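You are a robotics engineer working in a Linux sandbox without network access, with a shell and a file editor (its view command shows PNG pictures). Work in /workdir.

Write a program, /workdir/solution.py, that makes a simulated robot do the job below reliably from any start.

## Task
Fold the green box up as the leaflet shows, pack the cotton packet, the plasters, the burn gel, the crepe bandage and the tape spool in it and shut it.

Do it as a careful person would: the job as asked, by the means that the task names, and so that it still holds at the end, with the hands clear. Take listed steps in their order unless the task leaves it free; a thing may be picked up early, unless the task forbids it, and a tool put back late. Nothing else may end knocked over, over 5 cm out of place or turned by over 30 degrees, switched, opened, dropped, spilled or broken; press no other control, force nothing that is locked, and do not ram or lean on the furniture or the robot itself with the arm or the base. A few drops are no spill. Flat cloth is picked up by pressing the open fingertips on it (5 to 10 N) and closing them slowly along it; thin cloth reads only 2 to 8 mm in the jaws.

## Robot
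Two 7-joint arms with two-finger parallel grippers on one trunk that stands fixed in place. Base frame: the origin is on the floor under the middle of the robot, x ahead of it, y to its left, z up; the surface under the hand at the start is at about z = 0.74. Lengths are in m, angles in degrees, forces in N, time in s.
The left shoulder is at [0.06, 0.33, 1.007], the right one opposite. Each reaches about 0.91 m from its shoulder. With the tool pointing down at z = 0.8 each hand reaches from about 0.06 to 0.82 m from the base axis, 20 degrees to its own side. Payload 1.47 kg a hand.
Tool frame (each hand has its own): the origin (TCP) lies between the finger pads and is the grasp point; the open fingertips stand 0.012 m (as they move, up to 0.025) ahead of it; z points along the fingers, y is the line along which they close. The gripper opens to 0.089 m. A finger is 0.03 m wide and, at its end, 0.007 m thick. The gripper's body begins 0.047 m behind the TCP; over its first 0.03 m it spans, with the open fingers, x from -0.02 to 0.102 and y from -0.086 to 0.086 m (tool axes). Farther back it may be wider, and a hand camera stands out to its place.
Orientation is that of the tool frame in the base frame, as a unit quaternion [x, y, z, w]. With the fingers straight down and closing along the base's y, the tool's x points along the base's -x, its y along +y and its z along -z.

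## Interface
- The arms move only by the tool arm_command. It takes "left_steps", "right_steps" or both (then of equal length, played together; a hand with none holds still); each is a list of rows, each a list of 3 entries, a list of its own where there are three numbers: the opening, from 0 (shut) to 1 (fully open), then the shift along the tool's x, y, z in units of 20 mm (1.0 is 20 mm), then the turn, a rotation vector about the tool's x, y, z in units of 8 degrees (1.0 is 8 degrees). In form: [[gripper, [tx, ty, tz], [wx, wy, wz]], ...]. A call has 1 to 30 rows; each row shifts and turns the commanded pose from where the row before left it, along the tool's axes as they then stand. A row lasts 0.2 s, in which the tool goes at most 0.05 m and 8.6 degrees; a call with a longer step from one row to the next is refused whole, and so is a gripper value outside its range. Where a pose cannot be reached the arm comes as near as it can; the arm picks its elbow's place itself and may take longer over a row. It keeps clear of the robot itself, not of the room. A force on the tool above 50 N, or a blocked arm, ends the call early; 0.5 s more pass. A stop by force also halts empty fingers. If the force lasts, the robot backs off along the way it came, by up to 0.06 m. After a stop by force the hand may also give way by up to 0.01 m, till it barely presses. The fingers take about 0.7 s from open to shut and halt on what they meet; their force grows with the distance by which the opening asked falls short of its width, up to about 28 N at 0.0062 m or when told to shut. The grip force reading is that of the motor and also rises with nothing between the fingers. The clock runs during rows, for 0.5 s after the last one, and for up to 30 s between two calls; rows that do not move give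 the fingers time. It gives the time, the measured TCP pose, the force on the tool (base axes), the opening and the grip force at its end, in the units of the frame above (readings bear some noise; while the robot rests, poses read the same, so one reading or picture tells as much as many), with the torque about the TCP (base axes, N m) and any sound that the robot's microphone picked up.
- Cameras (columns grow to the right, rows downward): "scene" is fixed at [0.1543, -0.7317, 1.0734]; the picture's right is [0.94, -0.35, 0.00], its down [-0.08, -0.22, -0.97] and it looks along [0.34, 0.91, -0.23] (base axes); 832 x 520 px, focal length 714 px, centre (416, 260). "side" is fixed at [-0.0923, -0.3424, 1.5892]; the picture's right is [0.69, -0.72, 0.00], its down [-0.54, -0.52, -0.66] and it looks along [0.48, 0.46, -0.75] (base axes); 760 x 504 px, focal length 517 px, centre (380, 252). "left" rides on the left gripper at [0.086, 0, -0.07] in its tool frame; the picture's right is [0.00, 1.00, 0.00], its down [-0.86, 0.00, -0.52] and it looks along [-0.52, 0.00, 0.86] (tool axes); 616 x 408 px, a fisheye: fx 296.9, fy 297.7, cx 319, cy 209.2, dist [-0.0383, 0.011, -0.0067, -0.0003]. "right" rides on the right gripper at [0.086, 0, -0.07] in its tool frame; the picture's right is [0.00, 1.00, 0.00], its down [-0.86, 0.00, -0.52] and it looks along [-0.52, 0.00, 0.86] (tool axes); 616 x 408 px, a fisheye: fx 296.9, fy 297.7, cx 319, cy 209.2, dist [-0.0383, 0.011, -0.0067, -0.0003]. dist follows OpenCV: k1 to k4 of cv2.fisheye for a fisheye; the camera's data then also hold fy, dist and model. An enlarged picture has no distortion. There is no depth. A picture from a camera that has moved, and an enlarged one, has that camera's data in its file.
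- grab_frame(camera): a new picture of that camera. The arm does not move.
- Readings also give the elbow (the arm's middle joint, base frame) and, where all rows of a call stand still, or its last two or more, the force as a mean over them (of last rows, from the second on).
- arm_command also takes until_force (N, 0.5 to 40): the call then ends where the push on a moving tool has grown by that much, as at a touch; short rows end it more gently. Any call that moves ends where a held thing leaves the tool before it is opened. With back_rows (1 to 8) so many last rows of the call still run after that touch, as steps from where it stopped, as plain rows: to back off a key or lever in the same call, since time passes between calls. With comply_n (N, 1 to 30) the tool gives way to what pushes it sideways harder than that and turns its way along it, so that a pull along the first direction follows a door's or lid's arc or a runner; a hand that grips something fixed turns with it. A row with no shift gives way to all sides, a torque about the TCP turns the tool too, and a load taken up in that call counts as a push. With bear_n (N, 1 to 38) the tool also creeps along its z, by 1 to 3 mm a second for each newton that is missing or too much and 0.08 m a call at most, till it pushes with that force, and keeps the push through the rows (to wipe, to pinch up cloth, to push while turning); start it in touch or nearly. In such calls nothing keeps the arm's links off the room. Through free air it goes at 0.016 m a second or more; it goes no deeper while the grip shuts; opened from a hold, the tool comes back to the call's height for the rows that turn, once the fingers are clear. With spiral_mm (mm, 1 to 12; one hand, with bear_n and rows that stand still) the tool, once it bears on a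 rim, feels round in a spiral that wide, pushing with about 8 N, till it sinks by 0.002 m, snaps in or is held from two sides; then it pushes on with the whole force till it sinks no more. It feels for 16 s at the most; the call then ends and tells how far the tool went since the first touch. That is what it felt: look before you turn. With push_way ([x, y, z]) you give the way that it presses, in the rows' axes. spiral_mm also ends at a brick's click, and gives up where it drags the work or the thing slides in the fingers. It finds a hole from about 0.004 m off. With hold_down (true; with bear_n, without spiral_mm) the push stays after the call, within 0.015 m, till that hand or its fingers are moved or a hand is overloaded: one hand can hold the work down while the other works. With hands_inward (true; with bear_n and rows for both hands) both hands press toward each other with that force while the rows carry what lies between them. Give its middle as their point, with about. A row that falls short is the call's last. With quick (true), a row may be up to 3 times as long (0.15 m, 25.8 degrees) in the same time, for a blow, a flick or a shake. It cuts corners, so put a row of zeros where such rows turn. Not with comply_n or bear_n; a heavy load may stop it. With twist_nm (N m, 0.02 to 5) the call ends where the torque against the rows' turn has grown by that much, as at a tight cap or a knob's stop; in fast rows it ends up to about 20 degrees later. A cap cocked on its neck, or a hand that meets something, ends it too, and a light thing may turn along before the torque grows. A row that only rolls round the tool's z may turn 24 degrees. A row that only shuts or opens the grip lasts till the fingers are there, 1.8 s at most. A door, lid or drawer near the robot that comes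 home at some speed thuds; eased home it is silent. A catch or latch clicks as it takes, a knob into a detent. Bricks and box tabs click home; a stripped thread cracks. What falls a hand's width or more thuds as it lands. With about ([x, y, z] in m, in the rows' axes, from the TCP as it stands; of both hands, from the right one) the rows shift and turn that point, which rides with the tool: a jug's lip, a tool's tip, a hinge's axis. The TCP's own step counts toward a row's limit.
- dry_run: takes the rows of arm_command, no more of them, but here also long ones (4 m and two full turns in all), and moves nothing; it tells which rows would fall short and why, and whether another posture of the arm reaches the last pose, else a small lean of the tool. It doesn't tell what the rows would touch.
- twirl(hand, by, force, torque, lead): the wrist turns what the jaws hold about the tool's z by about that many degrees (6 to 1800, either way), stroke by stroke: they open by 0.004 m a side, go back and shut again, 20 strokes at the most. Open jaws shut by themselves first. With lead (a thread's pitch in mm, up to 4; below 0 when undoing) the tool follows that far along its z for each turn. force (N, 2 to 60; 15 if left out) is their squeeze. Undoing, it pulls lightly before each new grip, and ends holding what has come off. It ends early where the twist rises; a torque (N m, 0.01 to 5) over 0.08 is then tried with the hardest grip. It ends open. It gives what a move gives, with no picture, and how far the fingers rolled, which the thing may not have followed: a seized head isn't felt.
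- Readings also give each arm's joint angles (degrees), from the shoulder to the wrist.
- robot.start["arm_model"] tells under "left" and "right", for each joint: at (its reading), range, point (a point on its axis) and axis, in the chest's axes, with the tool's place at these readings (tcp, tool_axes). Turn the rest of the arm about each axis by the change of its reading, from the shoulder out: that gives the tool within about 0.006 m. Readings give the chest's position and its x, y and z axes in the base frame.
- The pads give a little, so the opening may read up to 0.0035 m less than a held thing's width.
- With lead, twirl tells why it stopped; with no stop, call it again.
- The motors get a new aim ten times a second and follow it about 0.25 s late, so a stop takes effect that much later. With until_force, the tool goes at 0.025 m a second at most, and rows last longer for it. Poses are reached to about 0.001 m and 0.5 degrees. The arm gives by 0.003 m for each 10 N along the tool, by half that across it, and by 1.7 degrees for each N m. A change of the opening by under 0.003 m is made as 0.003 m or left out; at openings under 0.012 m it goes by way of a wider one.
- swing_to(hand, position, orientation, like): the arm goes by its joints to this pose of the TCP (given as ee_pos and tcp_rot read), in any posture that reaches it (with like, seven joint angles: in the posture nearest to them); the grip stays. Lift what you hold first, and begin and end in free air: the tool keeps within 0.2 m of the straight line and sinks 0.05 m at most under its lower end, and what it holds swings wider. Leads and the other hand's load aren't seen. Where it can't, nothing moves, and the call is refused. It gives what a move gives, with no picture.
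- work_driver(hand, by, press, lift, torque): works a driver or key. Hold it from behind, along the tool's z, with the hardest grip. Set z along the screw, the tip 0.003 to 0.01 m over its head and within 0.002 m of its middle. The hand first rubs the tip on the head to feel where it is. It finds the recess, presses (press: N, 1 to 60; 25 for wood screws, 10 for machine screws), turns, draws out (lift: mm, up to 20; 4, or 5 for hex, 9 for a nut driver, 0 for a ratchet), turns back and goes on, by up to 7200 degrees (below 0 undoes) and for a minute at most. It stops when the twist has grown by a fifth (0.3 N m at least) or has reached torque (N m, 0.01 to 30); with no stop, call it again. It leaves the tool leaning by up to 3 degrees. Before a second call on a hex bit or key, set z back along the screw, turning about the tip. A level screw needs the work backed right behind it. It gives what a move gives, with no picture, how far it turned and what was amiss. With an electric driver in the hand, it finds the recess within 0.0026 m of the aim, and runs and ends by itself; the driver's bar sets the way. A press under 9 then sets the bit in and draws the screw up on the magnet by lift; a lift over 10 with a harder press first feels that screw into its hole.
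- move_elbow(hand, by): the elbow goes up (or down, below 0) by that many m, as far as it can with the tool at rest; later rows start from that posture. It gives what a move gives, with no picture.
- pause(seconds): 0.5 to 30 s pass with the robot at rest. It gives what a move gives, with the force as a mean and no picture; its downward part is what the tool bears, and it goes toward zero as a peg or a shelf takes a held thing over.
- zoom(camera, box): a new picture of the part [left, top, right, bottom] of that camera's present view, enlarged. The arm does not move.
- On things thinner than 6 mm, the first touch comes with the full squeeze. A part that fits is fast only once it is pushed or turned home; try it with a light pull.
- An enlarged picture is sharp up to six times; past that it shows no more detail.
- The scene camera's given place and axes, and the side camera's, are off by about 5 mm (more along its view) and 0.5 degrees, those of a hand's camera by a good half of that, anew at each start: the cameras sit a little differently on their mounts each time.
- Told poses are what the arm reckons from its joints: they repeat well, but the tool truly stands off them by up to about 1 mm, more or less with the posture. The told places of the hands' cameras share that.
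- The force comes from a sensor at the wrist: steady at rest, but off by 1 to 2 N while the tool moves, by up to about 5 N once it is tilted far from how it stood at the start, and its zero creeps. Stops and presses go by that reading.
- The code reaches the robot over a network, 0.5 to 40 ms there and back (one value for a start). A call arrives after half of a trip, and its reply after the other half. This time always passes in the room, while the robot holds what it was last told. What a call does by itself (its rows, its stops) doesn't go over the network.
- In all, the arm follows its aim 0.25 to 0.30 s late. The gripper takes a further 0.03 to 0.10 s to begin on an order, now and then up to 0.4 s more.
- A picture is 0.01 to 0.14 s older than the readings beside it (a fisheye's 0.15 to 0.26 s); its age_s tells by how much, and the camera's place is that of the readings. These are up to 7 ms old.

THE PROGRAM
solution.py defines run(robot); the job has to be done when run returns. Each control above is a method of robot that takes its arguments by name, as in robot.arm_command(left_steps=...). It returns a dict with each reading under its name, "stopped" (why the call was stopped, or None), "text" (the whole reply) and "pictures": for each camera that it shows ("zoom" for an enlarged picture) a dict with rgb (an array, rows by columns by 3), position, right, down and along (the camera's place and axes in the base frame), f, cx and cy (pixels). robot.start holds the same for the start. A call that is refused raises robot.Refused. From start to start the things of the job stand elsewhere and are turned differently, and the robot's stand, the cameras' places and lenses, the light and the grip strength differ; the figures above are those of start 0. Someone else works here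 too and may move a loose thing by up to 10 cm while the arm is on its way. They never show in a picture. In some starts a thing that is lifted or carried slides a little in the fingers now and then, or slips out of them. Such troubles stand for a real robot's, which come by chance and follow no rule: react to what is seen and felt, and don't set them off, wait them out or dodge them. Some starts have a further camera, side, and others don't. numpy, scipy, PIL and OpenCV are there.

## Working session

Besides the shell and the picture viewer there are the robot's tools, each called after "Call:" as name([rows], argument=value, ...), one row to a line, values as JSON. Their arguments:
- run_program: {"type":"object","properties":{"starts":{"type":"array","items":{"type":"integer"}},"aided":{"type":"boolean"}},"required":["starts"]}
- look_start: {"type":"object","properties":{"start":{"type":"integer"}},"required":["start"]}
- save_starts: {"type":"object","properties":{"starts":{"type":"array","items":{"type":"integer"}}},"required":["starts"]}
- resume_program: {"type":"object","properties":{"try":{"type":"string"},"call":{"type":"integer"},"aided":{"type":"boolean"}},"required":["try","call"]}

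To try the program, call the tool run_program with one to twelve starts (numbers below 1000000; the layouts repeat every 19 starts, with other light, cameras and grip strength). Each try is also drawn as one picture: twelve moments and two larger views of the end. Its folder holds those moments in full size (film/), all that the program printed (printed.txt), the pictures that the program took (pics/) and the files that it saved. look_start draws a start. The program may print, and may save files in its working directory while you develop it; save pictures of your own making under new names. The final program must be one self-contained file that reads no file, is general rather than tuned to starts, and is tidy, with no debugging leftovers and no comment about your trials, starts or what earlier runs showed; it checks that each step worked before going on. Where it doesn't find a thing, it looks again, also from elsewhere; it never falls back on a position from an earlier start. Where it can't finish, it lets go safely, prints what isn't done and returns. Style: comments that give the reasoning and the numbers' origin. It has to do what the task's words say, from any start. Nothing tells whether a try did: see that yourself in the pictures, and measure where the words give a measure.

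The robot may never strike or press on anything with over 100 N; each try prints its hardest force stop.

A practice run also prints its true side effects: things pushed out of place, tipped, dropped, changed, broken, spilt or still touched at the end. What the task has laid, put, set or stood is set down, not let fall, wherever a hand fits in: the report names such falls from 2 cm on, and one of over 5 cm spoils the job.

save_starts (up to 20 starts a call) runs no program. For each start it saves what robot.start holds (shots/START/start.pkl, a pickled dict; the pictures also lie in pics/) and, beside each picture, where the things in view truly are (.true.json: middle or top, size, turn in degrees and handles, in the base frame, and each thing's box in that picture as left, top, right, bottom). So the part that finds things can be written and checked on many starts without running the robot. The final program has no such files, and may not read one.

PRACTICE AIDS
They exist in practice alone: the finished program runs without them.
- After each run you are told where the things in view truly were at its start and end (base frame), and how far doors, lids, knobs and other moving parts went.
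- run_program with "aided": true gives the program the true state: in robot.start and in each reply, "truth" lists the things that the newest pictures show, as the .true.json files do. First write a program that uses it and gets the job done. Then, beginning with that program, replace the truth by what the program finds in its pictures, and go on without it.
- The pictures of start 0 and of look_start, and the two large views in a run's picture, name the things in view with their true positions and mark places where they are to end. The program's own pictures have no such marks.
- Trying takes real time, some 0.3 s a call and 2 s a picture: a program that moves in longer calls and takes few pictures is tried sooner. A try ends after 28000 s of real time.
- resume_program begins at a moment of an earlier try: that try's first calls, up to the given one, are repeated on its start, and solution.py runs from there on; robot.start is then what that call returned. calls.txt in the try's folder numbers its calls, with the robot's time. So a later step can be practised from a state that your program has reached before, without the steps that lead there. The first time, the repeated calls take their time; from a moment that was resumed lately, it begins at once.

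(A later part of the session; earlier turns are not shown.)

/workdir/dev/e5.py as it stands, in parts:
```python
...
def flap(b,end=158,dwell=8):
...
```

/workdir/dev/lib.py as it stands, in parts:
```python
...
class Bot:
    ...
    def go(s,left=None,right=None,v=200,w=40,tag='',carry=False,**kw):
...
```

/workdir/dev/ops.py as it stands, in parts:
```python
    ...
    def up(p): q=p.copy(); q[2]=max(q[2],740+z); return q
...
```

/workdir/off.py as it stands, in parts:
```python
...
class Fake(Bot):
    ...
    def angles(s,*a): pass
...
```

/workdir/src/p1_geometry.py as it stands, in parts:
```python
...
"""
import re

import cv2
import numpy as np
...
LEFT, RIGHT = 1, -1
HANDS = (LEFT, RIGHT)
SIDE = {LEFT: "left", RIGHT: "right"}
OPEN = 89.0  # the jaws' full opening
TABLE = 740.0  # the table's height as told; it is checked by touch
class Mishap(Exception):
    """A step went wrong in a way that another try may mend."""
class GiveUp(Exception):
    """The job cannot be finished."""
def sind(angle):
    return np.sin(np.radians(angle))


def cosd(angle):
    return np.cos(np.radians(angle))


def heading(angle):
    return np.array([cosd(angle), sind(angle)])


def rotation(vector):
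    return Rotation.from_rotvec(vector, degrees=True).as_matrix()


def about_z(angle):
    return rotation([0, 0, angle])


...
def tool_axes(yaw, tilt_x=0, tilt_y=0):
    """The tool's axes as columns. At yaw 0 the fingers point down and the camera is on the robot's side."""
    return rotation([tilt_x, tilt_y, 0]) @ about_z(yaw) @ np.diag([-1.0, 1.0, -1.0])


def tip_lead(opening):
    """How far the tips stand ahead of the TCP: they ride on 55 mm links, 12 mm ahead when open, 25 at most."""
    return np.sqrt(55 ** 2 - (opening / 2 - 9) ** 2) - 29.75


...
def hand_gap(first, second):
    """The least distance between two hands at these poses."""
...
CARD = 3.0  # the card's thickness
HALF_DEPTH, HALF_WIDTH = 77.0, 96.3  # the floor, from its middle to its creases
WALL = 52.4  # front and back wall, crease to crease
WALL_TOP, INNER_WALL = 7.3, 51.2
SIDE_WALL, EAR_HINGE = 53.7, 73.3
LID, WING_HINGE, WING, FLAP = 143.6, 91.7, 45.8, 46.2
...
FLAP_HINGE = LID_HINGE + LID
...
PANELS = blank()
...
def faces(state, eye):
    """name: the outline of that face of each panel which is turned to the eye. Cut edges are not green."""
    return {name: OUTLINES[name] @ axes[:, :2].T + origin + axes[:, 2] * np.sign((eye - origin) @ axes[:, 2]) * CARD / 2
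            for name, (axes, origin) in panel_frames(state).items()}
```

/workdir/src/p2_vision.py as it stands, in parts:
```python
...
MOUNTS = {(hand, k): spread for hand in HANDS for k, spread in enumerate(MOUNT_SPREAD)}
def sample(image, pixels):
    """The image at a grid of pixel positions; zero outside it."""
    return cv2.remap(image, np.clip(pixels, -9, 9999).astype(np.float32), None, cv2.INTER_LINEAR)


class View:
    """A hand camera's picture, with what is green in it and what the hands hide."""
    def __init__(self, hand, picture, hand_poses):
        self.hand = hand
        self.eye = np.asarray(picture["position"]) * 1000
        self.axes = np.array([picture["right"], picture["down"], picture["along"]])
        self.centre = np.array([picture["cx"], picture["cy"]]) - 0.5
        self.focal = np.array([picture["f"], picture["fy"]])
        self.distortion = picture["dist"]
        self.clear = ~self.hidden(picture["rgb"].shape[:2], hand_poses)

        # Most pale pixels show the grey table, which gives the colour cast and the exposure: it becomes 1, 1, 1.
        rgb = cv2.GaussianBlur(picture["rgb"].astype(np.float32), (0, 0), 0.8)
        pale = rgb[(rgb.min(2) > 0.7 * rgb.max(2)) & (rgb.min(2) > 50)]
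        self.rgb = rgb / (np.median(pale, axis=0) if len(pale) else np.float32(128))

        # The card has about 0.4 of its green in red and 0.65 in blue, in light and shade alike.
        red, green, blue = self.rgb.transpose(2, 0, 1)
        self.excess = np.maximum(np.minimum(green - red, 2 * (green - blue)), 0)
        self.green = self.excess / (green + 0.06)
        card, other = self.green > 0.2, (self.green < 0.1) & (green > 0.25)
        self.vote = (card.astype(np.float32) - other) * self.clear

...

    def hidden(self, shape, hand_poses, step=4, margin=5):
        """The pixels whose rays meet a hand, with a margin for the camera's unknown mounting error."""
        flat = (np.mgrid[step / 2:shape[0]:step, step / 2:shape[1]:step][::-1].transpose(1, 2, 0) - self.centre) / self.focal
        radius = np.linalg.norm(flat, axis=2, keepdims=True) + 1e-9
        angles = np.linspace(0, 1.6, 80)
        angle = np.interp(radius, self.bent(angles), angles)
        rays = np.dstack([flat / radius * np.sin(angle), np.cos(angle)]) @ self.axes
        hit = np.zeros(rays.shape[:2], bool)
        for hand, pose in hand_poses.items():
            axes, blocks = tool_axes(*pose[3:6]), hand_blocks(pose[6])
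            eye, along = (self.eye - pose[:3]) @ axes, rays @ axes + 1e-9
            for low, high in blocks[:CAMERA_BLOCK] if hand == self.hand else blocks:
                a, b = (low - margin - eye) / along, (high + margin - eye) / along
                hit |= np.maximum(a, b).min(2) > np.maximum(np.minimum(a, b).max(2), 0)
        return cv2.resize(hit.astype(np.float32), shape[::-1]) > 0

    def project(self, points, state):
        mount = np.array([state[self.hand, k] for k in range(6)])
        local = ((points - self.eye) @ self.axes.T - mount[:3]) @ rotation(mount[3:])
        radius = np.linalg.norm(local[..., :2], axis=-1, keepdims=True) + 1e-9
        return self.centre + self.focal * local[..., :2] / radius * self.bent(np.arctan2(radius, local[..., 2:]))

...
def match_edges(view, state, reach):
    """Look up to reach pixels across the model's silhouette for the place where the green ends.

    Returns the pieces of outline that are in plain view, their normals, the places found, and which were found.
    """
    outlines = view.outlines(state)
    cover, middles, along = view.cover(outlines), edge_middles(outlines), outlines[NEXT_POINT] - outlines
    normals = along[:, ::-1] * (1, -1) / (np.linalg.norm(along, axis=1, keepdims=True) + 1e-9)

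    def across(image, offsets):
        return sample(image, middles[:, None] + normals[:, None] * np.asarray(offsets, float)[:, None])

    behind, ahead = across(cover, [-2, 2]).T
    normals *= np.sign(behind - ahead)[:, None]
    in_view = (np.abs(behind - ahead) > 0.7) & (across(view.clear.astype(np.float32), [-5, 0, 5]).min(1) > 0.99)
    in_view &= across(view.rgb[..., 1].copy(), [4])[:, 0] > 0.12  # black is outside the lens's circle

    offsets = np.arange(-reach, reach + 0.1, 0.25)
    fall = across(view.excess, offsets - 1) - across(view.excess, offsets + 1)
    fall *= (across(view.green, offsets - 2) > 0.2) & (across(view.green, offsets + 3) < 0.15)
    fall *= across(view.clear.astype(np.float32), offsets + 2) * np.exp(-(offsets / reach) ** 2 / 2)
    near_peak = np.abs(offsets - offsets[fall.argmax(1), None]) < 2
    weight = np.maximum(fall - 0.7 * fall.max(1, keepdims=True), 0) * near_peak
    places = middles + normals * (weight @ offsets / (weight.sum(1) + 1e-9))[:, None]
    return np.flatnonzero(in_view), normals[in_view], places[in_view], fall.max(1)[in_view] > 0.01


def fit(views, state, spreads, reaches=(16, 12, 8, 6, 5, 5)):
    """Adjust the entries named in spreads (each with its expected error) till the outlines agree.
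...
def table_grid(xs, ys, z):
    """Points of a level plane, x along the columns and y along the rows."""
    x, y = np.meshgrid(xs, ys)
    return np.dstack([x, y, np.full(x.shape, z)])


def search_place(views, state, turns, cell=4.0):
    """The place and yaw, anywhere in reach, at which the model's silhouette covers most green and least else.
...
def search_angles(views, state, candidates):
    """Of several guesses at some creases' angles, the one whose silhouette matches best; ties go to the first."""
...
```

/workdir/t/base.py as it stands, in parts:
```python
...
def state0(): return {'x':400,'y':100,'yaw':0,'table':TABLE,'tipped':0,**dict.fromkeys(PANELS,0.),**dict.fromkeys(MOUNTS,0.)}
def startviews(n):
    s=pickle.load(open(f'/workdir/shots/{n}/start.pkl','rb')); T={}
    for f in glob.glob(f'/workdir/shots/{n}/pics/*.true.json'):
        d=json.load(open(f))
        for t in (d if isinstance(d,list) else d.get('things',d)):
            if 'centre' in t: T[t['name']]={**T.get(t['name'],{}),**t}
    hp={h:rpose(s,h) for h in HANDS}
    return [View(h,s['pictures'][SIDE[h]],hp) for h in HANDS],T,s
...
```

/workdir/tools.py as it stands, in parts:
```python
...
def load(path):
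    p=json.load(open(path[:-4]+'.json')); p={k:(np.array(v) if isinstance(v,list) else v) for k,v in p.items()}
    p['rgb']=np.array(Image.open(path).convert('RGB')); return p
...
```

View /tmp/a.png

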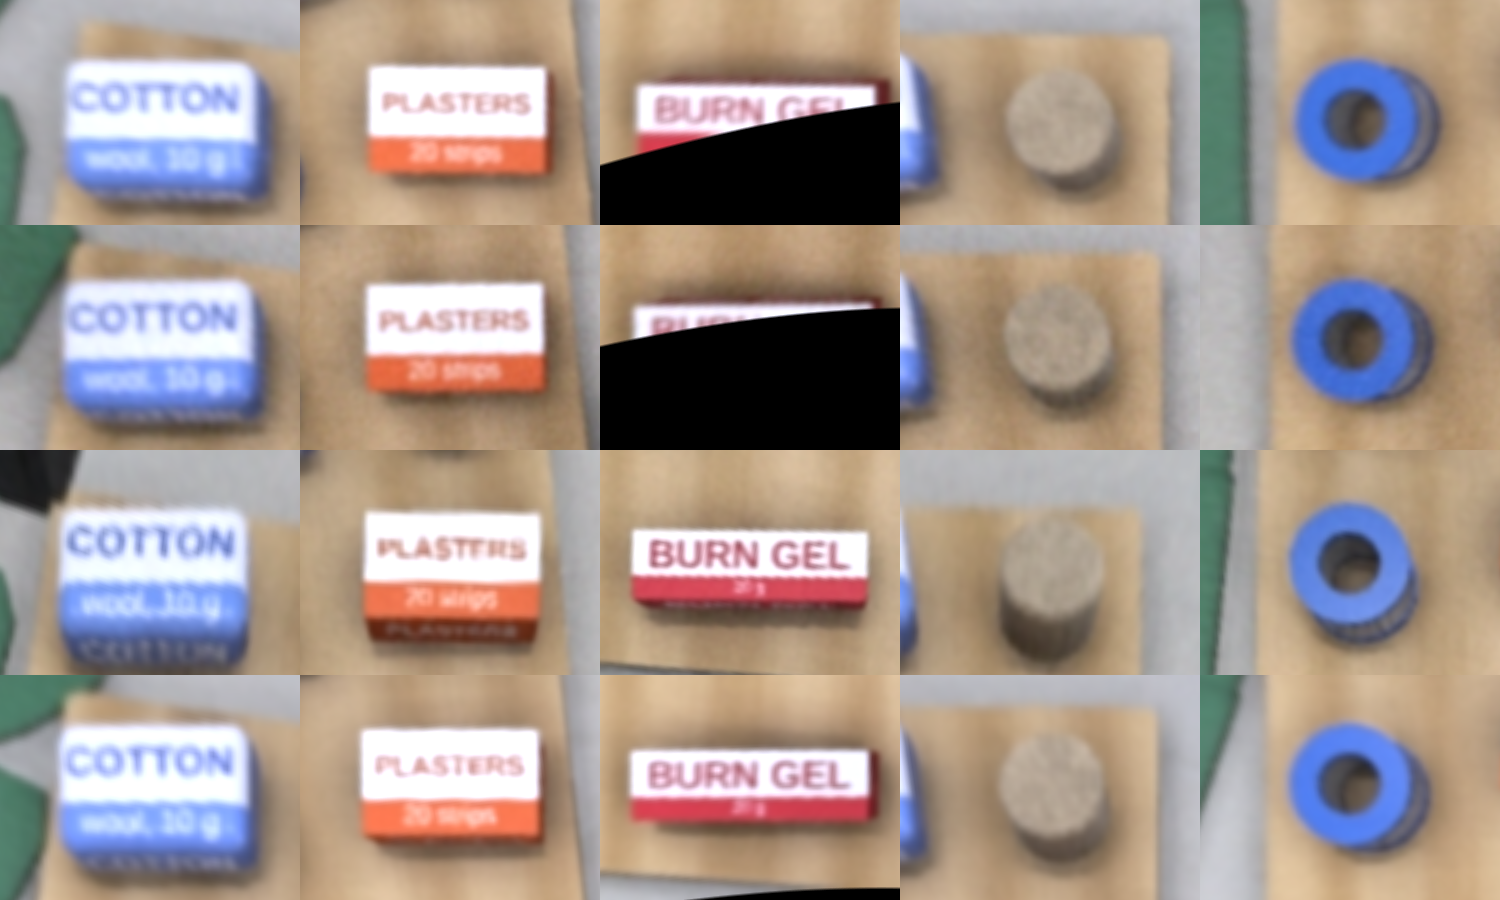

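```bash
cd /workdir/src && cat > p3_goods.py <<'EOF'
# ---------------------------------------------------------------------------------------------------------------
# Seeing the goods: the pattern of each one's top is matched in a picture laid out on the plane of that top.

BOARD = 9.0  # the thickness of the board that the goods lie on; each pick checks it by touch

# Colours as (hue, its tolerance, least and most saturation, least brightness against the table's).
BLUE, ORANGE, RED = (223, 25, 0.25, 1, 0.85), (14, 10, 0.43, 1, 0.85), (353, 11, 0.4, 1, 0.72)
TAN, WHITE = (34, 28, 0.1, 0.26, 0.25), (0, 360, -1, 0.22, 1.15)


class Good(NamedTuple):
    length: float
    width: float
    height: float
    colour: tuple
    band: float  # the share of the top's width that has this colour, along one edge or round the rim
    level: float  # the height at which its outline shows: less than its own if its flanks look like its top
    give: float  # how far under its width the jaws are set: more for soft goods, which hold less at first
    slot: tuple  # its place (u, v) in the box


# Three lanes along u, with 11 mm between them for a finger and 20 mm to the side walls for a knuckle and a wing.
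# In front, 7 mm stay free for the lid's flap.
GOODS = {
    "cotton packet": Good(78, 52, 24, BLUE, 0.42, 20, 5, (-20, 46)),
    "plasters": Good(70, 42, 20, ORANGE, 0.35, 20, 3, (-23, -51)),
    "burn gel": Good(94, 28, 22, RED, 0.35, 22, 3, (-9, -5)),
    "crepe bandage": Good(42, 42, 25, TAN, 1.0, 15, 5, (46, 46)),
    "tape spool": Good(48, 48, 18, BLUE, 0.48, 18, 3, (42, -51)),
}


def likeness(hsv, colour):
    """From 0 to 1, how well each pixel has this colour."""
    hue, tolerance, pale, full, dim = colour
    off = np.abs((hsv[..., 0] - hue + 180) % 360 - 180)
    margins = ((tolerance - off) / 6, (hsv[..., 1] - pale) / 0.06, (full - hsv[..., 1]) / 0.06, (hsv[..., 2] - dim) / 0.25)
    return np.clip(np.array(margins) + 0.5, 0, 1).prod(0).astype(np.float32)


def patterns(good, turn, cell):
    """(colour, weights) pairs that reward the colour where the top has it and fine it in a 5 mm seam around."""
    span = np.arange(-(good.length // cell * 0.6 // 1) - 4, good.length // cell * 0.6 // 1 + 5) * cell
    along, across, _ = (table_grid(span, span, 0) @ about_z(turn)).transpose(2, 0, 1)
    if good.length == good.width:
        outside = np.hypot(along, across) - good.width / 2
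        band = (outside < 0) & (outside >= -good.band * good.width / 2)
        parts = [(good.colour, band, 1.0)]
    else:
        outside = np.maximum(np.abs(along) - good.length / 2, np.abs(across) - good.width / 2)
        band = (outside < 0) & (across < (good.band - 0.5) * good.width)
        parts = [(good.colour, band, 0.7), (WHITE, (outside < 0) & ~band, 0.5)]
    result = []
    for colour, region, weight in parts:
        seam = (outside < 5) & ~region
        result.append((colour, (weight * (region / region.sum() - 0.7 * seam / seam.sum())).astype(np.float32)))
    return result


def match_good(view, state, good, floor, centre, reach, cell, turns):
    """The best (score, x, y, turn) for a good that stands at height floor within reach of centre."""
    count = int(reach / cell) + len(patterns(good, 0, cell)[0][1]) // 2
    span = np.arange(-count, count + 1) * cell
    pixels = view.project(table_grid(centre[0] + span, centre[1] + span, state["table"] + floor + good.level), state)
    hsv = cv2.cvtColor(sample(view.rgb, pixels), cv2.COLOR_RGB2HSV)
    maps = {colour: likeness(hsv, colour) * sample(view.clear, pixels) for colour in (good.colour, WHITE)}
    turns = turns[:1] if good.length == good.width else turns
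    scores = np.array([sum(cv2.matchTemplate(maps[colour], weights, cv2.TM_CCORR)
                           for colour, weights in patterns(good, turn, cell)) for turn in turns])
    # The peak can be flat-topped, so take the middle of its top.
    best = np.array(np.unravel_index(scores.argmax(), scores.shape))
    top = np.argwhere(scores > scores.max() - 0.02)
    turn, row, column = top[(np.abs(top - best) <= (3, 6, 6)).all(1)].mean(0)
    return (scores.max(), centre[0] + (column - int(reach / cell)) * cell, centre[1] + (row - int(reach / cell)) * cell,
            np.interp(turn, range(len(turns)), turns))


def find_good(view, state, good, floor, centre, reach):
    """A coarse match over the whole area and all turns, then a fine one round its result."""
    _, x, y, turn = match_good(view, state, good, floor, centre, reach, 2.0, np.arange(-180, 180, 8.0))
    return match_good(view, state, good, floor, (x, y), 8, 0.8, turn + np.arange(-10, 11, 2.0))


EOF
cat > p4_arms.py <<'EOF'
# ---------------------------------------------------------------------------------------------------------------
# Moving the arms

ROW_TIME, ROWS_PER_CALL = 0.2, 30


def blend(start, end, count):
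    """count poses that lead evenly from start (left out) to end."""
    return list(np.linspace(start, end, count + 1)[1:])


class Arms:
    """Turns ways, given as lists of absolute hand poses, into the robot's relative rows."""

    def __init__(self, robot):
        self.robot, self.reading = robot, robot.start
        self.aim = {hand: np.array([0, 0, 0, 0, 0, 0, min(self.width(hand), OPEN)]) for hand in HANDS}
        self.zero = {hand: np.zeros(3) for hand in HANDS}
        self.settle(HANDS)

    def width(self, hand):
        return self.reading[f"{SIDE[hand]}_grip_width"] * 1000

    def force(self, hand):
        return np.array(self.reading[f"{SIDE[hand]}_force"]) - self.zero[hand]

    def measured(self, hand):
        """The hand's pose by its readings, with the opening as asked and the yaw counted on from the aim's."""
        axes, aim = Rotation.from_quat(self.reading[f"{SIDE[hand]}_tcp_rot"]).as_matrix(), self.aim[hand]
        hinge = np.cross([0, 0, -1], axes[:, 2])
        tilt = hinge / (np.linalg.norm(hinge) + 1e-12) * np.degrees(np.arctan2(np.linalg.norm(hinge), -axes[2, 2]))
        closing = rotation(-tilt) @ axes[:, 1]
        yaw = aim[3] + (np.degrees(np.arctan2(-closing[0], closing[1])) - aim[3] + 180) % 360 - 180
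        tips = np.array(self.reading[f"{SIDE[hand]}_ee_pos"]) * 1000 + axes[:, 2] * tip_lead(aim[6])
        return np.array([*tips, yaw, *tilt[:2], aim[6]])

    def settle(self, hands):
        """For hands at rest in free air: drop what error the relative rows have gathered, and zero the force."""
        for hand in hands:
            self.aim[hand] = self.measured(hand)
            self.zero[hand] += self.force(hand)

    def pause(self, seconds):
        self.reading = self.robot.pause(seconds=seconds)

    def view(self, hand):
        picture = self.robot.grab_frame(camera=SIDE[hand])["pictures"][SIDE[hand]]
        return View(hand, picture, {each: self.measured(each) for each in HANDS})

    @staticmethod
    def tcp(pose):
        axes = tool_axes(*pose[3:6])
        return pose[:3] - axes[:, 2] * tip_lead(pose[6]), axes

    def rows(self, hand, poses):
        rows, (place, axes) = [], self.tcp(self.aim[hand])
        for pose in poses:
            new_place, new_axes = self.tcp(pose)
            turn = Rotation.from_matrix(axes.T @ new_axes).as_rotvec(degrees=True)
            rows.append([float(np.clip(pose[6] / OPEN, 0, 1)), ((new_place - place) @ axes / 20).tolist(), (turn / 8).tolist()])
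            place, axes = new_place, new_axes
        return rows

    def move(self, ways, speed=200, turn=40, carrying=False, **options):
        """Lead the hands along their ways in step. Returns False if a touch or a lost load ended the move."""
        ways = {hand: np.vstack([self.aim[hand], way]) for hand, way in ways.items()}
        steps = {hand: [] for hand in ways}
        for leg in range(1, max(map(len, ways.values()))):
            ends = {hand: way[np.minimum([leg - 1, leg], len(way) - 1)] for hand, way in ways.items()}
            seconds = max(max(np.linalg.norm((b - a)[:3]) / speed, 1.05 * np.linalg.norm((b - a)[3:6]) / turn)
                          for a, b in ends.values())
            for hand, (a, b) in ends.items():
                steps[hand] += blend(a, b, int(seconds / ROW_TIME) + 1)
        while any(steps.values()):
            call = {hand: poses[:ROWS_PER_CALL] for hand, poses in steps.items()}
            idle = {hand: self.aim[hand] for hand in HANDS if hand not in call}
            self.reading = self.robot.arm_command(**{f"{SIDE[hand]}_steps": self.rows(hand, poses)
                                                     for hand, poses in call.items()}, **options)
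            self.aim.update({hand: poses[-1] for hand, poses in call.items()})
            stop, done = self.reading["stopped"], ROWS_PER_CALL
            short = [key for key in self.reading if "out of reach" in key]
            if stop or short:
                self.aim = {hand: self.measured(hand) for hand in HANDS}
            if short:
                raise Mishap(f"{short[0]}: {self.reading[short[0]]}")
            if stop and "left the tool" in stop and not carrying:
                # Card that springs off a finger counts as a lost load. The stop also eases the other hand,
                # so that takes up its hold again before the move goes on.
                done = int(re.search(r"row (\d+)", stop).group(1)) - 1
                if idle:
                    self.move(idle)
            elif stop and ("left the tool" in stop or "as was asked" in stop):
                return False
            elif stop:
                raise Mishap(stop)
            steps = {hand: poses[done:] for hand, poses in steps.items()}
        return True

    def travel(self, goals, height):
        """Rise to height and go to above the goals, swerving outward as far as it takes to keep the hands apart."""
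        def high(pose, hand, swerve=0):
            if hand not in goals:
                return self.aim[hand]
            return np.array([pose[0], pose[1] + swerve * (0.5 if hand == LEFT else -1), max(pose[2], height), *pose[3:]])

        def way(hand, swerve):
            start, goal = self.aim[hand], goals.get(hand)
            middle = [high(start, hand, swerve), high(goal, hand, swerve)] if swerve else []
            return [high(start, hand), *middle, high(goal, hand)]

        for swerve in range(0, 201, 40):
            left, right = ([pose for a, b in zip(poses, poses[1:]) for pose in np.linspace(a, b, 12)]
                           for poses in (way(LEFT, swerve), way(RIGHT, swerve)))
            gaps = [hand_gap(*pair) for pair in zip(left, right)]
            if min(gaps) > min(20, gaps[0] - 2, gaps[-1] - 2):
                self.move({hand: way(hand, swerve) for hand in goals})
                return
        raise Mishap("the hands cannot pass each other")

    def swing(self, hand, pose):
        """Go to a pose with the elbow straight up and the wrist unflipped, where all joints have most room."""
        place, axes = self.tcp(pose)
        bearing = np.degrees(np.arctan2(330 - hand * place[1], place[0] - 60))  # inward, from the shoulder
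        self.reading = self.robot.swing_to(
            hand=SIDE[hand], position=(place / 1000).tolist(), orientation=Rotation.from_matrix(axes).as_quat().tolist(),
            like=[float(bearing), 5, 0, 115, 0, 60, float(hand * pose[3] + bearing - 180)])
        self.aim[hand] = np.array([*pose[:6], self.aim[hand][6]])
        self.settle([hand])


EOF
cat > p5_work.py <<'EOF'
# ---------------------------------------------------------------------------------------------------------------
# Working in the box's frame

# Yaws as seen from a hand's own side; the wrists have most room between these two.
AHEAD = 180  # the camera points ahead and the jaws close along v
OUTWARD = 265  # the camera points away from the other hand and the jaws close along u


def pose(u, v, z, yaw, lean=(0, 0), opening=0.0, at=(0, 0, 0)):
    """A pose in the box frame. The hand's top leans toward (u, v) by lean; at is the tool point put there."""
    tilt = (-lean[1], lean[0])
    return np.array([*(np.array([u, v, z]) - tool_axes(yaw, *tilt) @ at), yaw, *tilt, opening])


def shifted(start, u=0.0, v=0.0, z=0.0, opening=None):
    return np.array([*(start[:3] + (u, v, z)), *start[3:6], start[6] if opening is None else opening])


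def watching(hand):
    """Where an idle hand is out of the way and sees the box."""
    return pose(80, hand * 200, 170, hand * AHEAD, opening=30)


class Bench:
    """Knows where the box is and how it is folded, and moves the hands relative to it."""

    def __init__(self, robot):
        self.arms = Arms(robot)
        self.state = {"x": 400.0, "y": 0.0, "yaw": 0.0, "table": TABLE, "tipped": 0,
                      **dict.fromkeys(PANELS, 0.0), **dict.fromkeys(MOUNTS, 0.0)}
        self.creases = {}  # name: (the angle at which a folded crease should rest, by how much it may differ)
        self.views = []

    def to_base(self, local):
        turn, origin = about_z(self.state["yaw"]), [self.state[key] for key in ("x", "y", "table")]
        return np.array([*(turn @ local[:3] + origin), local[3] + self.state["yaw"], *(turn[:2, :2] @ local[4:6]), local[6]])

    def to_box(self, base):
        turn, origin = about_z(self.state["yaw"]), [self.state[key] for key in ("x", "y", "table")]
        return np.array([*((base[:3] - origin) @ turn), base[3] - self.state["yaw"], *(base[4:6] @ turn[:2, :2]), base[6]])

    def aim(self, hand):
        return self.to_box(self.arms.aim[hand])

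    def here(self, hand):
        return self.to_box(self.arms.measured(hand))

    def force(self, hand):
        return self.arms.force(hand) @ about_z(self.state["yaw"])

    def move_both(self, ways, **options):
        return self.arms.move({hand: [self.to_base(p) for p in np.atleast_2d(way)] for hand, way in ways.items()}, **options)

    def move(self, hand, way, **options):
        return self.move_both({hand: way}, **options)

    def safe_height(self):
        """35 mm over the box's highest point, and over a standing wall in any case."""
        top = max(face[:, 2].max() for face in faces(self.state, np.zeros(3)).values()) - self.state["table"]
        return max(top, WALL + CARD) + 35

    def travel(self, goals):
        self.arms.travel({hand: self.to_base(goal) for hand, goal in goals.items()}, self.state["table"] + self.safe_height())

    def approach(self, goals):
        """Go to poses next to the card, with a last look from just above them: the box may have been moved."""
        for _ in range(4):
            self.travel(goals)
            self.look()
            self.arms.settle(goals)
            if all(np.linalg.norm((self.aim(hand) - goal)[:2]) < 10 for hand, goal in goals.items()):
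                self.move_both({hand: [shifted(goal, z=self.aim(hand)[2] - goal[2]), goal] for hand, goal in goals.items()}, speed=120)
                return
        raise Mishap("the box keeps moving")

    def hold(self, hand, contact, force):
        """Press on the card at contact, then shed the side load that would shift the box on letting go."""
        corner = 12 * abs(tool_axes(*contact[3:6])[2, 0])  # a leaning finger touches with its corner first
        self.move(hand, shifted(contact, z=corner - 0.3 * force), speed=40)  # the arm gives 0.3 mm/N
        for _ in range(3):
            error = self.force(hand) - (0, 0, force)
            if np.abs(error).max() < 2.5:
                break
            self.move(hand, shifted(self.aim(hand), *np.clip(0.55 * error, -6, 6)))  # arm, pads and card: 0.55 mm/N
        if self.force(hand)[2] < force / 2:
            raise Mishap(f"the {SIDE[hand]} hand has no hold on the box")

    def let_go(self, hand):
        """Unload a pressing hand where it is, so that it does not flick the card, and lift it."""
        rest = np.array([*self.here(hand)[:3], *self.aim(hand)[3:]])
        self.move(hand, [rest, shifted(rest, z=25)])

    def expect(self, angles, spread=3.0):
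        self.creases.update({name: (angle, spread) for name, angle in angles.items()})
        self.state.update(angles)

    def take_views(self):
        self.arms.pause(0.5)  # a fisheye picture is up to 0.26 s old
        self.views = [self.arms.view(hand) for hand in HANDS]

    def fit_views(self, guess):
        """Fit from this guess; the result is kept if most of the outline agrees with it."""
        guess = {**guess, **{name: angle for name, (angle, _) in self.creases.items()}}
        state, agreement = fit(self.views, guess, {"x": 5, "y": 5, "yaw": 2, **{name: spread for name, (_, spread) in self.creases.items()}})
        if agreement > 0.7:
            self.state = state
        return agreement > 0.7

    def look(self, doubts=()):
        """Measure the box anew. Each doubt is a list of other ways in which some creases may have ended."""
        for overview in (None, *OVERVIEWS):
            if overview:
                self.arms.travel(overview, self.state["table"] + self.safe_height())
            self.take_views()
            for search in (False, True):
                guess = self.state
                for _ in range(2 * search):
                    guess = search_place(self.views, guess, np.arange(-45, 46, 3.0))
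                if doubts:
                    guess = fit(self.views, guess, {"x": 5, "y": 5, "yaw": 2})[0]
                for others in doubts:
                    guess = search_angles(self.views, guess, [{}, *others])
                    self.creases.update({name: (guess[name], self.creases[name][1]) for name in others[0]})
                if self.fit_views(guess):
                    return
        raise GiveUp("the box is not to be seen as it should be")

    def find_blank(self):
        """Find the flat blank, and use it as a gauge for how the hand cameras sit on their mounts.

        A mounting error turns with the hand and the blank does not, so views at three yaws tell them apart.
        """
        self.take_views()
        views = self.views
        for hand in HANDS:
            self.arms.swing(hand, OVERVIEWS[0][hand])
        for overview in OVERVIEWS * 2:
            self.arms.travel(overview, TABLE)
            self.take_views()
            views = views[-4:] + self.views
            if len(views) == 6:
                guess = search_place(self.views, self.state, np.arange(-180, 180, 4.0))
                state, agreement = fit(views, guess, {"x": 10, "y": 10, "yaw": 3, **MOUNTS})
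                if agreement > 0.85:
                    self.state = state
                    return
        raise GiveUp("the flat green box was not found")


def overview(x, y_left, y_right, z, yaw):
    return {hand: np.array([x, y, TABLE + z, hand * yaw, 0, 0, OPEN]) for hand, y in ((LEFT, y_left), (RIGHT, y_right))}


# Poses in the base frame from which the two cameras cover the table within the arms' common reach.
OVERVIEWS = [overview(440, 270, -10, 220, AHEAD), overview(440, 270, 30, 190, 255), overview(380, 300, -60, 300, 130)]


EOF
cat > p6_fold.py <<'EOF'
# ---------------------------------------------------------------------------------------------------------------
# Folding. A crease keeps about two thirds of what it is bent beyond 11 degrees, so a wall that is to stand
# upright by itself is bent to about 160 degrees and held there for a while. The pads grip the card too well to
# slide on it, so every fingertip follows the arc of the spot that it touches.

# Places (x, y, yaw) to which the box is brought so that both arms reach the panels that come next.
FOR_SIDES, FOR_FRONT, FOR_BACK, FOR_PACKING = (400, 205, -14), (435, 175, -7), (265, 195, -2), (390, 155, 0)


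class Crease:
    """Poses for the pad of an open hand's outer finger, in the upright plane across a crease."""

    def __init__(self, point, bearing, yaw):
        self.point, self.out, self.yaw = np.array(point), heading(bearing), yaw
        self.outer = np.sign(tool_axes(yaw)[:2, 1] @ self.out)

    def pad(self, out, z, lean=3, opening=OPEN):
        return pose(*(self.point + self.out * out), z, self.yaw, lean * self.out, opening, (0, self.outer * opening / 2, 0))


def front_point(wall, top, distance):
    """(u, z) of the point that far beyond the front wall's upper crease, with its two creases at these angles."""
    return np.array([-HALF_DEPTH, CARD / 2]) + (WALL * heading(wall) + distance * heading(wall + top)) * (-1, 1)


def tipped_point(u, z, angle):
    """(u, z) of a point of the tray when the tray is tipped up about the back wall's crease."""
    return np.array([HALF_DEPTH, CARD / 2]) + about_z(-angle)[:2, :2] @ (u - HALF_DEPTH, z - CARD / 2)


def far_pad(u, z, lean, opening, v=0):
    """The left hand with its jaws along u, leaning toward the robot, and the tip of its far pad at (u, z)."""
    return pose(u, v, z, 270, (-lean, 0), opening, (0, opening / 2, 0))


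class Folder(Bench):
    def insist(self, what, step, *arguments, tries=3):
        """Repeat a step, which returns whether its result is right, till it is."""
        for _ in range(tries):
            try:
                if step(*arguments):
                    return
                print(f"Not right yet: {what}.")
            except Mishap as mishap:
                print(f"Trouble with {what}: {mishap}")
                self.withdraw()
        raise GiveUp(f"{what} failed")

    def withdraw(self):
        """Release whatever the jaws pinch and lift both hands straight up."""
        loose = {hand: shifted(self.here(hand), opening=min(self.arms.width(hand) + 12, OPEN)) for hand in HANDS}
        self.move_both(loose)
        self.travel(loose)

    def check(self, *doubts):
        """Lift both hands off the card and look at what it does by itself."""
        self.travel({hand: self.aim(hand) for hand in HANDS})
        self.look(doubts)

    def is_at(self, place):
        return np.hypot(self.state["x"] - place[0], self.state["y"] - place[1]) < 10 and abs(self.state["yaw"] - place[2]) < 3

    def take_along(self, hand, place, speed):
        """Move a hand that has hold of the box so that the box comes to this place."""
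        held = self.aim(hand)
        self.state.update(zip(("x", "y", "yaw"), place))
        return self.move(hand, held, speed=speed, turn=15, carrying=True)

    def drag_blank(self, place):
        """Two fingertips far apart grip the card better than the table does, and can turn it as well."""
        contact = pose(30, 0, CARD, AHEAD, opening=OPEN)
        self.approach({LEFT: shifted(contact, z=12), RIGHT: shifted(watching(RIGHT), v=-40)})
        self.hold(LEFT, contact, 15)
        self.take_along(LEFT, place, 50)
        self.let_go(LEFT)
        self.check()
        return self.is_at(place)

    def slide_box(self, place):
        """Take the standing right side between the jaws and slide the box by it."""
        grip = pose(0, -HALF_WIDTH, 32, -AHEAD, opening=30)
        self.approach({LEFT: watching(LEFT), RIGHT: grip})
        self.move(RIGHT, shifted(grip, opening=0))
        self.take_along(RIGHT, place, 80)
        self.move(RIGHT, shifted(self.aim(RIGHT), opening=30))
        self.check()
        return self.is_at(place)

    def lift_edge(self, hand, crease, length, angle, push):
        """Raise a flat panel by friction: a pad presses its cut edge toward the crease and rises with it.

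        No fingertip gets under card that lies flat. Returns the radius at which the pad is aimed in the end.
        """
        for _ in range(4):
            radius, reached = length - 6, 0
            self.move(hand, [crease.pad(length + 8, 12), crease.pad(length + 8, -1.5), crease.pad(radius, -1.5),
                             crease.pad(radius, 3)], speed=40)
            for step in (np.degrees(3 / length), *np.linspace(0, angle, 5)[1:]):
                pressed = self.force(hand) @ (*(crease.out * cosd(reached)), sind(reached))
                if pressed < 2 and reached > 5:
                    break
                radius, reached = max(length - 24, radius - np.clip(0.6 * (push - pressed), -2, 5)), step
                sag = np.clip(self.aim(hand)[2] - self.here(hand)[2], 0, 5)
                self.move(hand, crease.pad(radius * cosd(step), radius * sind(step) + sag), speed=40)
            if self.force(hand)[:2] @ crease.out > 2 and reached == angle:
                return radius
            self.move(hand, [crease.pad(*(length + 8) * heading(reached)), crease.pad(length + 8, 0.6 * length * sind(reached)),
                             crease.pad(length + 8, 8)], speed=100)
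        raise Mishap("the card's edge slips off the pad")

    def loosen(self, hand, crease, length, angle, push):
        """Lift a panel and let it down again: its edge then stays about a fingertip's height off the table."""
        radius = self.lift_edge(hand, crease, length, angle, push)
        way = [crease.pad(*r * heading(share * angle)) for share, r in ((0.75, radius + 6), (0.5, length - 2), (0.3, length + 3))]
        self.move(hand, [*way, crease.pad(length + 7, 8)], speed=40)

    def bend_up(self, name, hand, crease, length, contact, lift, bend, seconds):
        """Fold a panel up from the table to the angle bend, while the other hand presses at contact."""
        self.approach({hand: crease.pad(length + 8, 15), -hand: shifted(contact, z=17)})
        self.hold(-hand, contact, 27)
        if self.state[name] < 15:
            self.loosen(hand, crease, length, lift, 10)
        arc = [crease.pad(*(0.78 * length * heading(a) + (0, CARD / 2)), np.interp(a, [0, 30], [25, 30]),
                          np.interp(a, [50, 110], [OPEN, 30])) for a in (*range(10, bend, 15), bend)]
        self.expect({name: 0.65 * (bend - 15)}, 5)
        self.move(hand, [crease.pad(length + 5, 5, 25), *arc], speed=60)
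        self.arms.pause(seconds)
        self.move(hand, [crease.pad(-20, length - 8, 30, 30), crease.pad(20, length + 11, 20, 30)], speed=80)
        self.let_go(-hand)

    def raise_side(self, hand):
        name, ears = f"{SIDE[hand]} side", [f"{SIDE[hand]} {end} ear" for end in ("front", "back")]
        contact = pose(0, -55 if hand == LEFT else 35, CARD, -hand * OUTWARD, (0, -hand * 21))
        self.bend_up(name, hand, Crease((0, hand * HALF_WIDTH), hand * 90, hand * AHEAD), SIDE_WALL, contact, 42, 163, 10)
        self.expect(dict.fromkeys(ears, -35), 5)  # bending a side so far splays its ears outward
        self.check([{name: a, **dict.fromkeys(ears, e)} for a in range(0, 121, 10) for e in (0, -35)])
        return 80 < self.state[name] < 110

    def swing_ear(self, hand, end, contact, force):
        """Sweep an ear inward with the shut fingers, 46 mm from its upright crease; end is -1 in front, 1 behind."""
        def beside(angle):
            along, behind = heading(angle) * (end, -hand), heading(angle)[::-1] * (end, hand)
            tips = np.array([end * EAR_HINGE, hand * (HALF_WIDTH + 1.2)]) + 46 * along + 16.5 * behind
            return pose(*tips, 10, hand * AHEAD, 8 * behind)  # 16.5 mm is the radius of the shut fingers

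        name = f"{SIDE[hand]} {'back' if end > 0 else 'front'} ear"
        self.approach({hand: beside(-60), -hand: shifted(contact, z=17)})
        self.hold(-hand, contact, force)
        self.move(hand, [beside(a) for a in np.linspace(-45, 168, 15)], speed=80)
        self.arms.pause(1)
        self.move(hand, [beside(a) for a in np.linspace(150, 80, 4)], speed=100)
        self.let_go(-hand)
        self.expect({name: 89}, 4)
        if end < 0:
            self.expect({f"{SIDE[hand]} side": 86}, 4)
        self.check([{name: a} for a in range(-45, 76, 15)])
        return self.state[name] > 70

    def fold_front_ear(self, hand):
        return self.swing_ear(hand, -1, pose(30, -hand * 33, CARD, -hand * OUTWARD, (5, -hand * 20)), 20)

    def fold_back_ear(self, hand):
        if hand == LEFT:
            return self.swing_ear(hand, 1, pose(160, -70, CARD, -AHEAD, (0, -15)), 27)
        return self.swing_ear(hand, 1, pose(215, 45, CARD, OUTWARD, (0, 21)), 27)

    def square_sides(self):
        """Folding the ears has pushed the sides outward, which lifts the ears into the inner wall's way."""
        def beside(v):
            return {hand: pose(0, hand * (v + 15), 30, 90 + 180 * hand, (0, 4 * hand), OPEN) for hand in HANDS}

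        self.approach(beside(HALF_WIDTH + 19))
        self.move_both(beside(HALF_WIDTH), speed=30)
        self.move_both(beside(HALF_WIDTH + 14))
        self.expect({"left side": 91, "right side": 91}, 4)
        self.check()
        return all(87 < self.state[f"{SIDE[hand]} side"] < 100 for hand in HANDS)

    FLOOR_HOLD = pose(55, -25, CARD, -90, (22, -10))  # the right hand, leaning away from the front wall
    FRONT_DOUBTS = [{"front wall": a, "wall top": b} for a in range(0, 91, 10) for b in range(0, 111, 15)]

    def curl_front(self):
        """Lift the front strip by its edge and curl it, so that both creases of the front wall take a set."""
        crease, length = Crease((-HALF_DEPTH, 0), 180, 270), WALL + WALL_TOP + INNER_WALL

        def near_edge(wall, top, lean, opening=OPEN):
            u, z = front_point(wall, top, 56)
            return crease.pad(-HALF_DEPTH - u - 4, z - 2, lean, opening)

        self.approach({LEFT: crease.pad(length + 7, 15), RIGHT: shifted(self.FLOOR_HOLD, z=17)})
        self.hold(RIGHT, self.FLOOR_HOLD, 27)
        self.loosen(LEFT, crease, length, 32, 10)
        self.lift_edge(LEFT, crease, length, 26, 8)
        self.move(LEFT, [near_edge(*w) for w in ((16, 42, 3), (22, 55, 3), (32, 68, 6), (45, 80, 10), (60, 95, 15, 70))], speed=40, turn=15)
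        self.arms.pause(4)
        self.move(LEFT, [near_edge(45, 70, 10), near_edge(30, 50, 5), crease.pad(100, 85)], speed=80)
        self.let_go(RIGHT)
        self.expect({"front wall": 33, "wall top": 49}, 6)
        self.check(self.FRONT_DOUBTS)
        return self.state["front wall"] > 22 and self.state["wall top"] > 30

    def raise_front(self):
        """Push the front wall upright with the back of a finger, 10 mm under its upper crease."""
        def behind(wall, lean):
            u, z = front_point(wall, 0, 0)
            return far_pad(u - 9 + 10 * sind(lean), z - 10 - 7 * sind(lean), lean, 20)

        self.approach({LEFT: far_pad(-160, 18, 10, 20), RIGHT: shifted(self.FLOOR_HOLD, z=17)})
        self.hold(RIGHT, self.FLOOR_HOLD, 27)
        self.move(LEFT, [behind(wall, 14) for wall in (33, 45, 60, 75, 88)], speed=50)
        self.arms.pause(4)
        self.move(LEFT, [behind(60, 14), far_pad(-150, 32, 10, 20)], speed=80)
        self.let_go(RIGHT)
        self.expect({"front wall": 49, "wall top": 49}, 6)
        self.check(self.FRONT_DOUBTS)
        return self.state["front wall"] > 38

    def roll_front(self):
        """Roll the inner wall over the ears, pinch it flat against the front wall and press its tabs home."""
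        def on_strip(wall, top, lean):
            u, z = front_point(wall, top, 48) - 2 * heading(wall + top)[::-1]
            return far_pad(u - 6, z - 6 * sind(lean), lean, 70)

        def on_inner_wall(angle, radius, lean):
            """The far finger turns the inner wall down; the near one stays just outside the front wall."""
            u, z = (-HALF_DEPTH + WALL_TOP, WALL + 1) + radius * heading(-angle) + CARD / 2 * heading(90 - angle)
            span = u + HALF_DEPTH + CARD / 2
            return far_pad(u, z, lean, max(span / cosd(lean), span * cosd(lean) + (z - 54) * sind(lean)) + 1)

        wall, top = self.state["front wall"], self.state["wall top"]
        self.approach({LEFT: shifted(on_strip(wall, top, 8), u=-14), RIGHT: shifted(self.FLOOR_HOLD, z=17)})
        self.hold(RIGHT, self.FLOOR_HOLD, 27)
        self.move(LEFT, [on_strip(*w) for w in ((wall, top, 10), (62, 68, 14), (72, 80, 18), (80, 90, 20))], speed=40, turn=20)
        self.move(LEFT, [on_inner_wall(*w) for w in ((-2, 44, 20), (20, 44, 14), (40, 43, 4), (62, 43, -6))], speed=30, turn=20)

        # Pinched low down, the tabs are driven over the floor to their slots; pinched higher, they jam on it.
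        z = self.here(LEFT)[2]
        for u, lean in ((-68, 6), (-71, 3), (-73, 0)):
            self.move(LEFT, pose(u, 0, z, 270, (lean, 0)), speed=25, turn=15)
        flat = self.arms.width(LEFT) < 13  # three layers of card; a jammed wall reads 16 or more

        # The inner finger keeps the wall pressed flat while the jaws open, and drags it down into the slots.
        u, _, z = self.here(LEFT)[:3] + (0.1 * self.force(LEFT)[0], 0, 0)
        self.move(LEFT, [pose(u - 3.5, 0, z, 270, opening=4), pose(u - 6.5, 0, z, 270, opening=15)], speed=15)
        self.move(LEFT, pose(u - 6.5, 0, z - 7, 270, opening=15), speed=20)
        self.move(LEFT, pose(u, 0, z - 3, 270, opening=26))
        self.move(LEFT, [pose(u, 0, 66, 270, opening=26), pose(u, 0, 66, 270), pose(u, 0, 62, 270)])
        self.move(LEFT, pose(u + 2, 0, WALL - 8, 270), speed=30)  # 11 mm under the wall's top makes about 27 N
        self.let_go(LEFT)
        self.let_go(RIGHT)
        self.expect({"front wall": 90, "wall top": 92, "inner wall": 87, "left side": 91, "right side": 91}, 1)
        self.check([{"front wall": a, "wall top": b, "inner wall": 55} for a in range(40, 81, 10) for b in (50, 70)])
        return flat and self.state["front wall"] > 85

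    def tip_tray(self):
        """Fold the back crease by tipping the tray up, so that lid and wings still lie flat for their turn."""
        def against(angle, depth):
            u, z = tipped_point(-HALF_DEPTH - CARD / 2 + depth, 33, angle)
            return pose(u, -45, z, -AHEAD, (-4, -min(15, angle / 4)), OPEN, (15, 0, 0))

        contact = pose(215, 45, CARD, OUTWARD, (0, 21))
        self.approach({LEFT: shifted(contact, z=17), RIGHT: against(0, -10)})
        self.hold(LEFT, contact, 27)
        self.move(RIGHT, against(0, 4), speed=60)
        self.move(RIGHT, [against(a, np.interp(a, [50, 89], [4, 2])) for a in np.linspace(0, 89, 10)], speed=60)
        self.arms.pause(8)
        self.move(RIGHT, [against(*w) for w in ((80, 2), (70, 1), (60, 0), (52, -2), (52, -25))], speed=60)
        self.let_go(LEFT)
        self.state["tipped"] = 1
        self.expect({"back wall": 42})
        self.check([{"back wall": a} for a in range(0, 61, 6)])
        return self.state["back wall"] > 30

    def raise_wing(self, hand):
        name = f"{SIDE[hand]} wing"
        contact = pose(215, -65 if hand == LEFT else 45, CARD, -hand * OUTWARD, (0, -hand * 21))
        self.bend_up(name, hand, Crease((215, hand * WING_HINGE), hand * 90, hand * AHEAD), WING, contact, 48, 154, 10)
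        self.check([{name: a} for a in range(0, 121, 10)])
        return 87 < self.state[name] < 105  # a wing that leans outward would land on the side wall

    def raise_flap(self):
        """Only to about 55 degrees: its spring against the inner wall is all that will keep the lid shut."""
        contact = pose(195, -38, CARD, -OUTWARD, (-5, -20))
        self.bend_up("flap", LEFT, Crease((FLAP_HINGE, 38), 0, 270), FLAP, contact, 48, 105, 1)
        self.check([{"flap": a} for a in range(0, 91, 10)])
        return self.state["flap"] > 42

    def lower_tray(self, place):
        """Slide the tipped box to its place by the right side, and turn the tray back onto its floor."""
        def grip(angle, opening=0):
            u, z = tipped_point(0, 32, angle)
            return pose(u, -HALF_WIDTH, z, -AHEAD, (angle - 15, 0), opening)

        angle = self.state["back wall"] * self.state["tipped"]
        self.approach({LEFT: watching(LEFT), RIGHT: grip(angle, 34)})
        self.move(RIGHT, grip(angle))
        self.take_along(RIGHT, place, 80)
        self.move(RIGHT, [grip(a) for a in np.linspace(angle, 0, 5)[1:]], speed=60, turn=20, carrying=True)
        self.move(RIGHT, shifted(self.aim(RIGHT), opening=34))
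        self.state["tipped"] = 0
        self.expect({"back wall": 39})
        self.expect({"lid": 0}, 1)
        self.check()
        return self.is_at(place)

    def fold(self):
        """The leaflet's steps, up to where the lid goes down."""
        self.insist("bringing the blank into reach", self.drag_blank, FOR_SIDES)
        for hand in HANDS:
            self.insist(f"raising the {SIDE[hand]} side", self.raise_side, hand)
        self.insist("bringing the front into reach", self.slide_box, FOR_FRONT)
        for hand in (RIGHT, LEFT):
            self.insist(f"folding in the {SIDE[hand]} front ear", self.fold_front_ear, hand)
        self.insist("squaring the sides", self.square_sides)
        self.insist("creasing the front wall", self.curl_front)
        self.insist("raising the front wall", self.raise_front)
        self.insist("locking the inner wall", self.roll_front)
        self.insist("bringing the back into reach", self.slide_box, FOR_BACK)
        for hand in HANDS:
            self.insist(f"folding in the {SIDE[hand]} back ear", self.fold_back_ear, hand)
        self.insist("folding the back wall", self.tip_tray)
        for hand in HANDS:
            self.insist(f"raising the {SIDE[hand]} wing", self.raise_wing, hand)
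        self.insist("creasing the flap", self.raise_flap)
        self.insist("setting the tray down", self.lower_tray, FOR_PACKING)


EOF
python3 - <<'EOF'
s=open('/workdir/src/p1_geometry.py').read()
s=s.replace("import re\n","import re\nfrom typing import NamedTuple\n"); open('/workdir/src/p1_geometry.py','w').write(s)
s=open('/workdir/src/p2_vision.py').read()
s=s.replace('self.clear = ~self.hidden(picture["rgb"].shape[:2], hand_poses)','self.clear = 1 - self.hidden(picture["rgb"].shape[:2], hand_poses).astype(np.float32)').replace('view.clear.astype(np.float32)','view.clear').replace('margin=5','margin=3')
open('/workdir/src/p2_vision.py','w').write(s)
EOF
cd /workdir; cat > t/goods1.py <<'EOF'
exec(open('/workdir/t/base.py').read())
for n in range(19):
    vs,T,s=startviews(n); st=search_place(vs,state0(),np.arange(-40,40,5.)); b=T['green box']; st.update(x=b['centre'][0]*1000,y=b['centre'][1]*1000); st,q=fit(vs,st,{'x':.3,'y':.3,'yaw':3,**MOUNTS}); v=vs[1]; out=[]; t0=time.time()
    for k,g in GOODS.items():
        t=T[k]; sc,x,y,a=find_good(v,st,g,BOARD,(430,-60),300)
        out.append(f"{sc:.2f}({x-t['centre'][0]*1000:.0f},{y-t['centre'][1]*1000:.0f}"+(f",{a-t['yaw']:.0f})" if g.length>g.width else ")"))
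    print(n,*out,round(time.time()-t0,1))
EOF
python3 t/goods1.py
```

```text
0 0.79(-1,0,1) 0.38(14,164,28) 0.33(151,133,252) 0.76(0,0) 0.38(91,10) 0.6
1 0.95(-1,-2,-0) 1.08(-1,-1,0) 1.02(-0,-1,0) 0.78(5,0) 0.93(0,-1) 0.5
2 0.90(-1,-1,-1) 1.06(-2,-1,-1) 0.44(0,1,1) 0.68(4,2) 0.91(-1,-1) 0.5
3 0.90(-0,-2,1) 1.07(-0,-1,1) 0.31(125,-43,170) 0.75(5,-0) 0.94(-1,-1) 0.5
4 0.97(0,-1,0) 1.09(0,-2,0) 0.99(0,-2,1) 0.77(4,-1) 0.92(0,-1) 0.6
5 0.91(-1,-2,-0) 1.08(-1,-0,-0) 1.02(0,-0,-1) 0.78(4,0) 0.92(-0,-1) 0.5
6 0.95(-1,-1,-0) 1.07(-1,-1,-0) 0.30(112,-21,-11) 0.74(3,-1) 0.93(0,0) 0.5
7 0.95(-1,-2,0) 1.08(0,-1,1) 1.02(0,-1,0) 0.72(6,0) 0.90(1,-1) 0.5
8 0.90(-2,-1,1) 0.32(94,76,14) 0.28(189,13,3) 0.81(1,-2) 0.62(1,-0) 0.5
9 0.84(1,-1,-0) 1.04(-0,-1,1) 1.04(-1,-1,0) 0.71(7,1) 0.92(0,-1) 0.5
10 0.89(1,-1,0) 1.05(-2,-1,0) 1.05(-1,-1,0) 0.76(6,0) 0.92(-0,-1) 0.6
11 0.90(-0,-2,-1) 1.10(-1,-2,-0) 1.06(-1,-2,0) 0.80(4,0) 0.91(-1,-1) 0.6
12 0.99(-0,-2,-1) 1.05(-1,-2,0) 1.02(-0,-2,0) 0.84(3,-1) 0.94(0,-1) 0.7
13 0.87(-1,-2,1) 0.29(100,87,194) 0.26(188,34,4) 0.84(1,-1) 0.37(95,-29) 0.5
14 0.91(-1,-1,-0) 1.05(-2,-2,1) 1.05(-1,-1,-0) 0.71(6,0) 0.90(-1,-1) 0.6
15 0.80(0,-2,1) 1.06(-2,-1,-0) 1.02(-2,-1,-1) 0.68(7,-1) 0.95(-0,-0) 0.5
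16 0.93(-1,-2,-0) 1.07(-1,-1,-1) 0.98(-0,-1,0) 0.78(4,-0) 0.93(0,-0) 0.6
17 0.82(-2,-2,-0) 1.06(-3,-2,-1) 0.34(92,143,-92) 0.77(1,-3) 0.92(-1,-2) 0.6
18 0.95(-1,-2,0) 1.07(-2,-1,1) 1.03(-1,-0,0) 0.74(4,1) 0.92(-0,-0) 0.5
```

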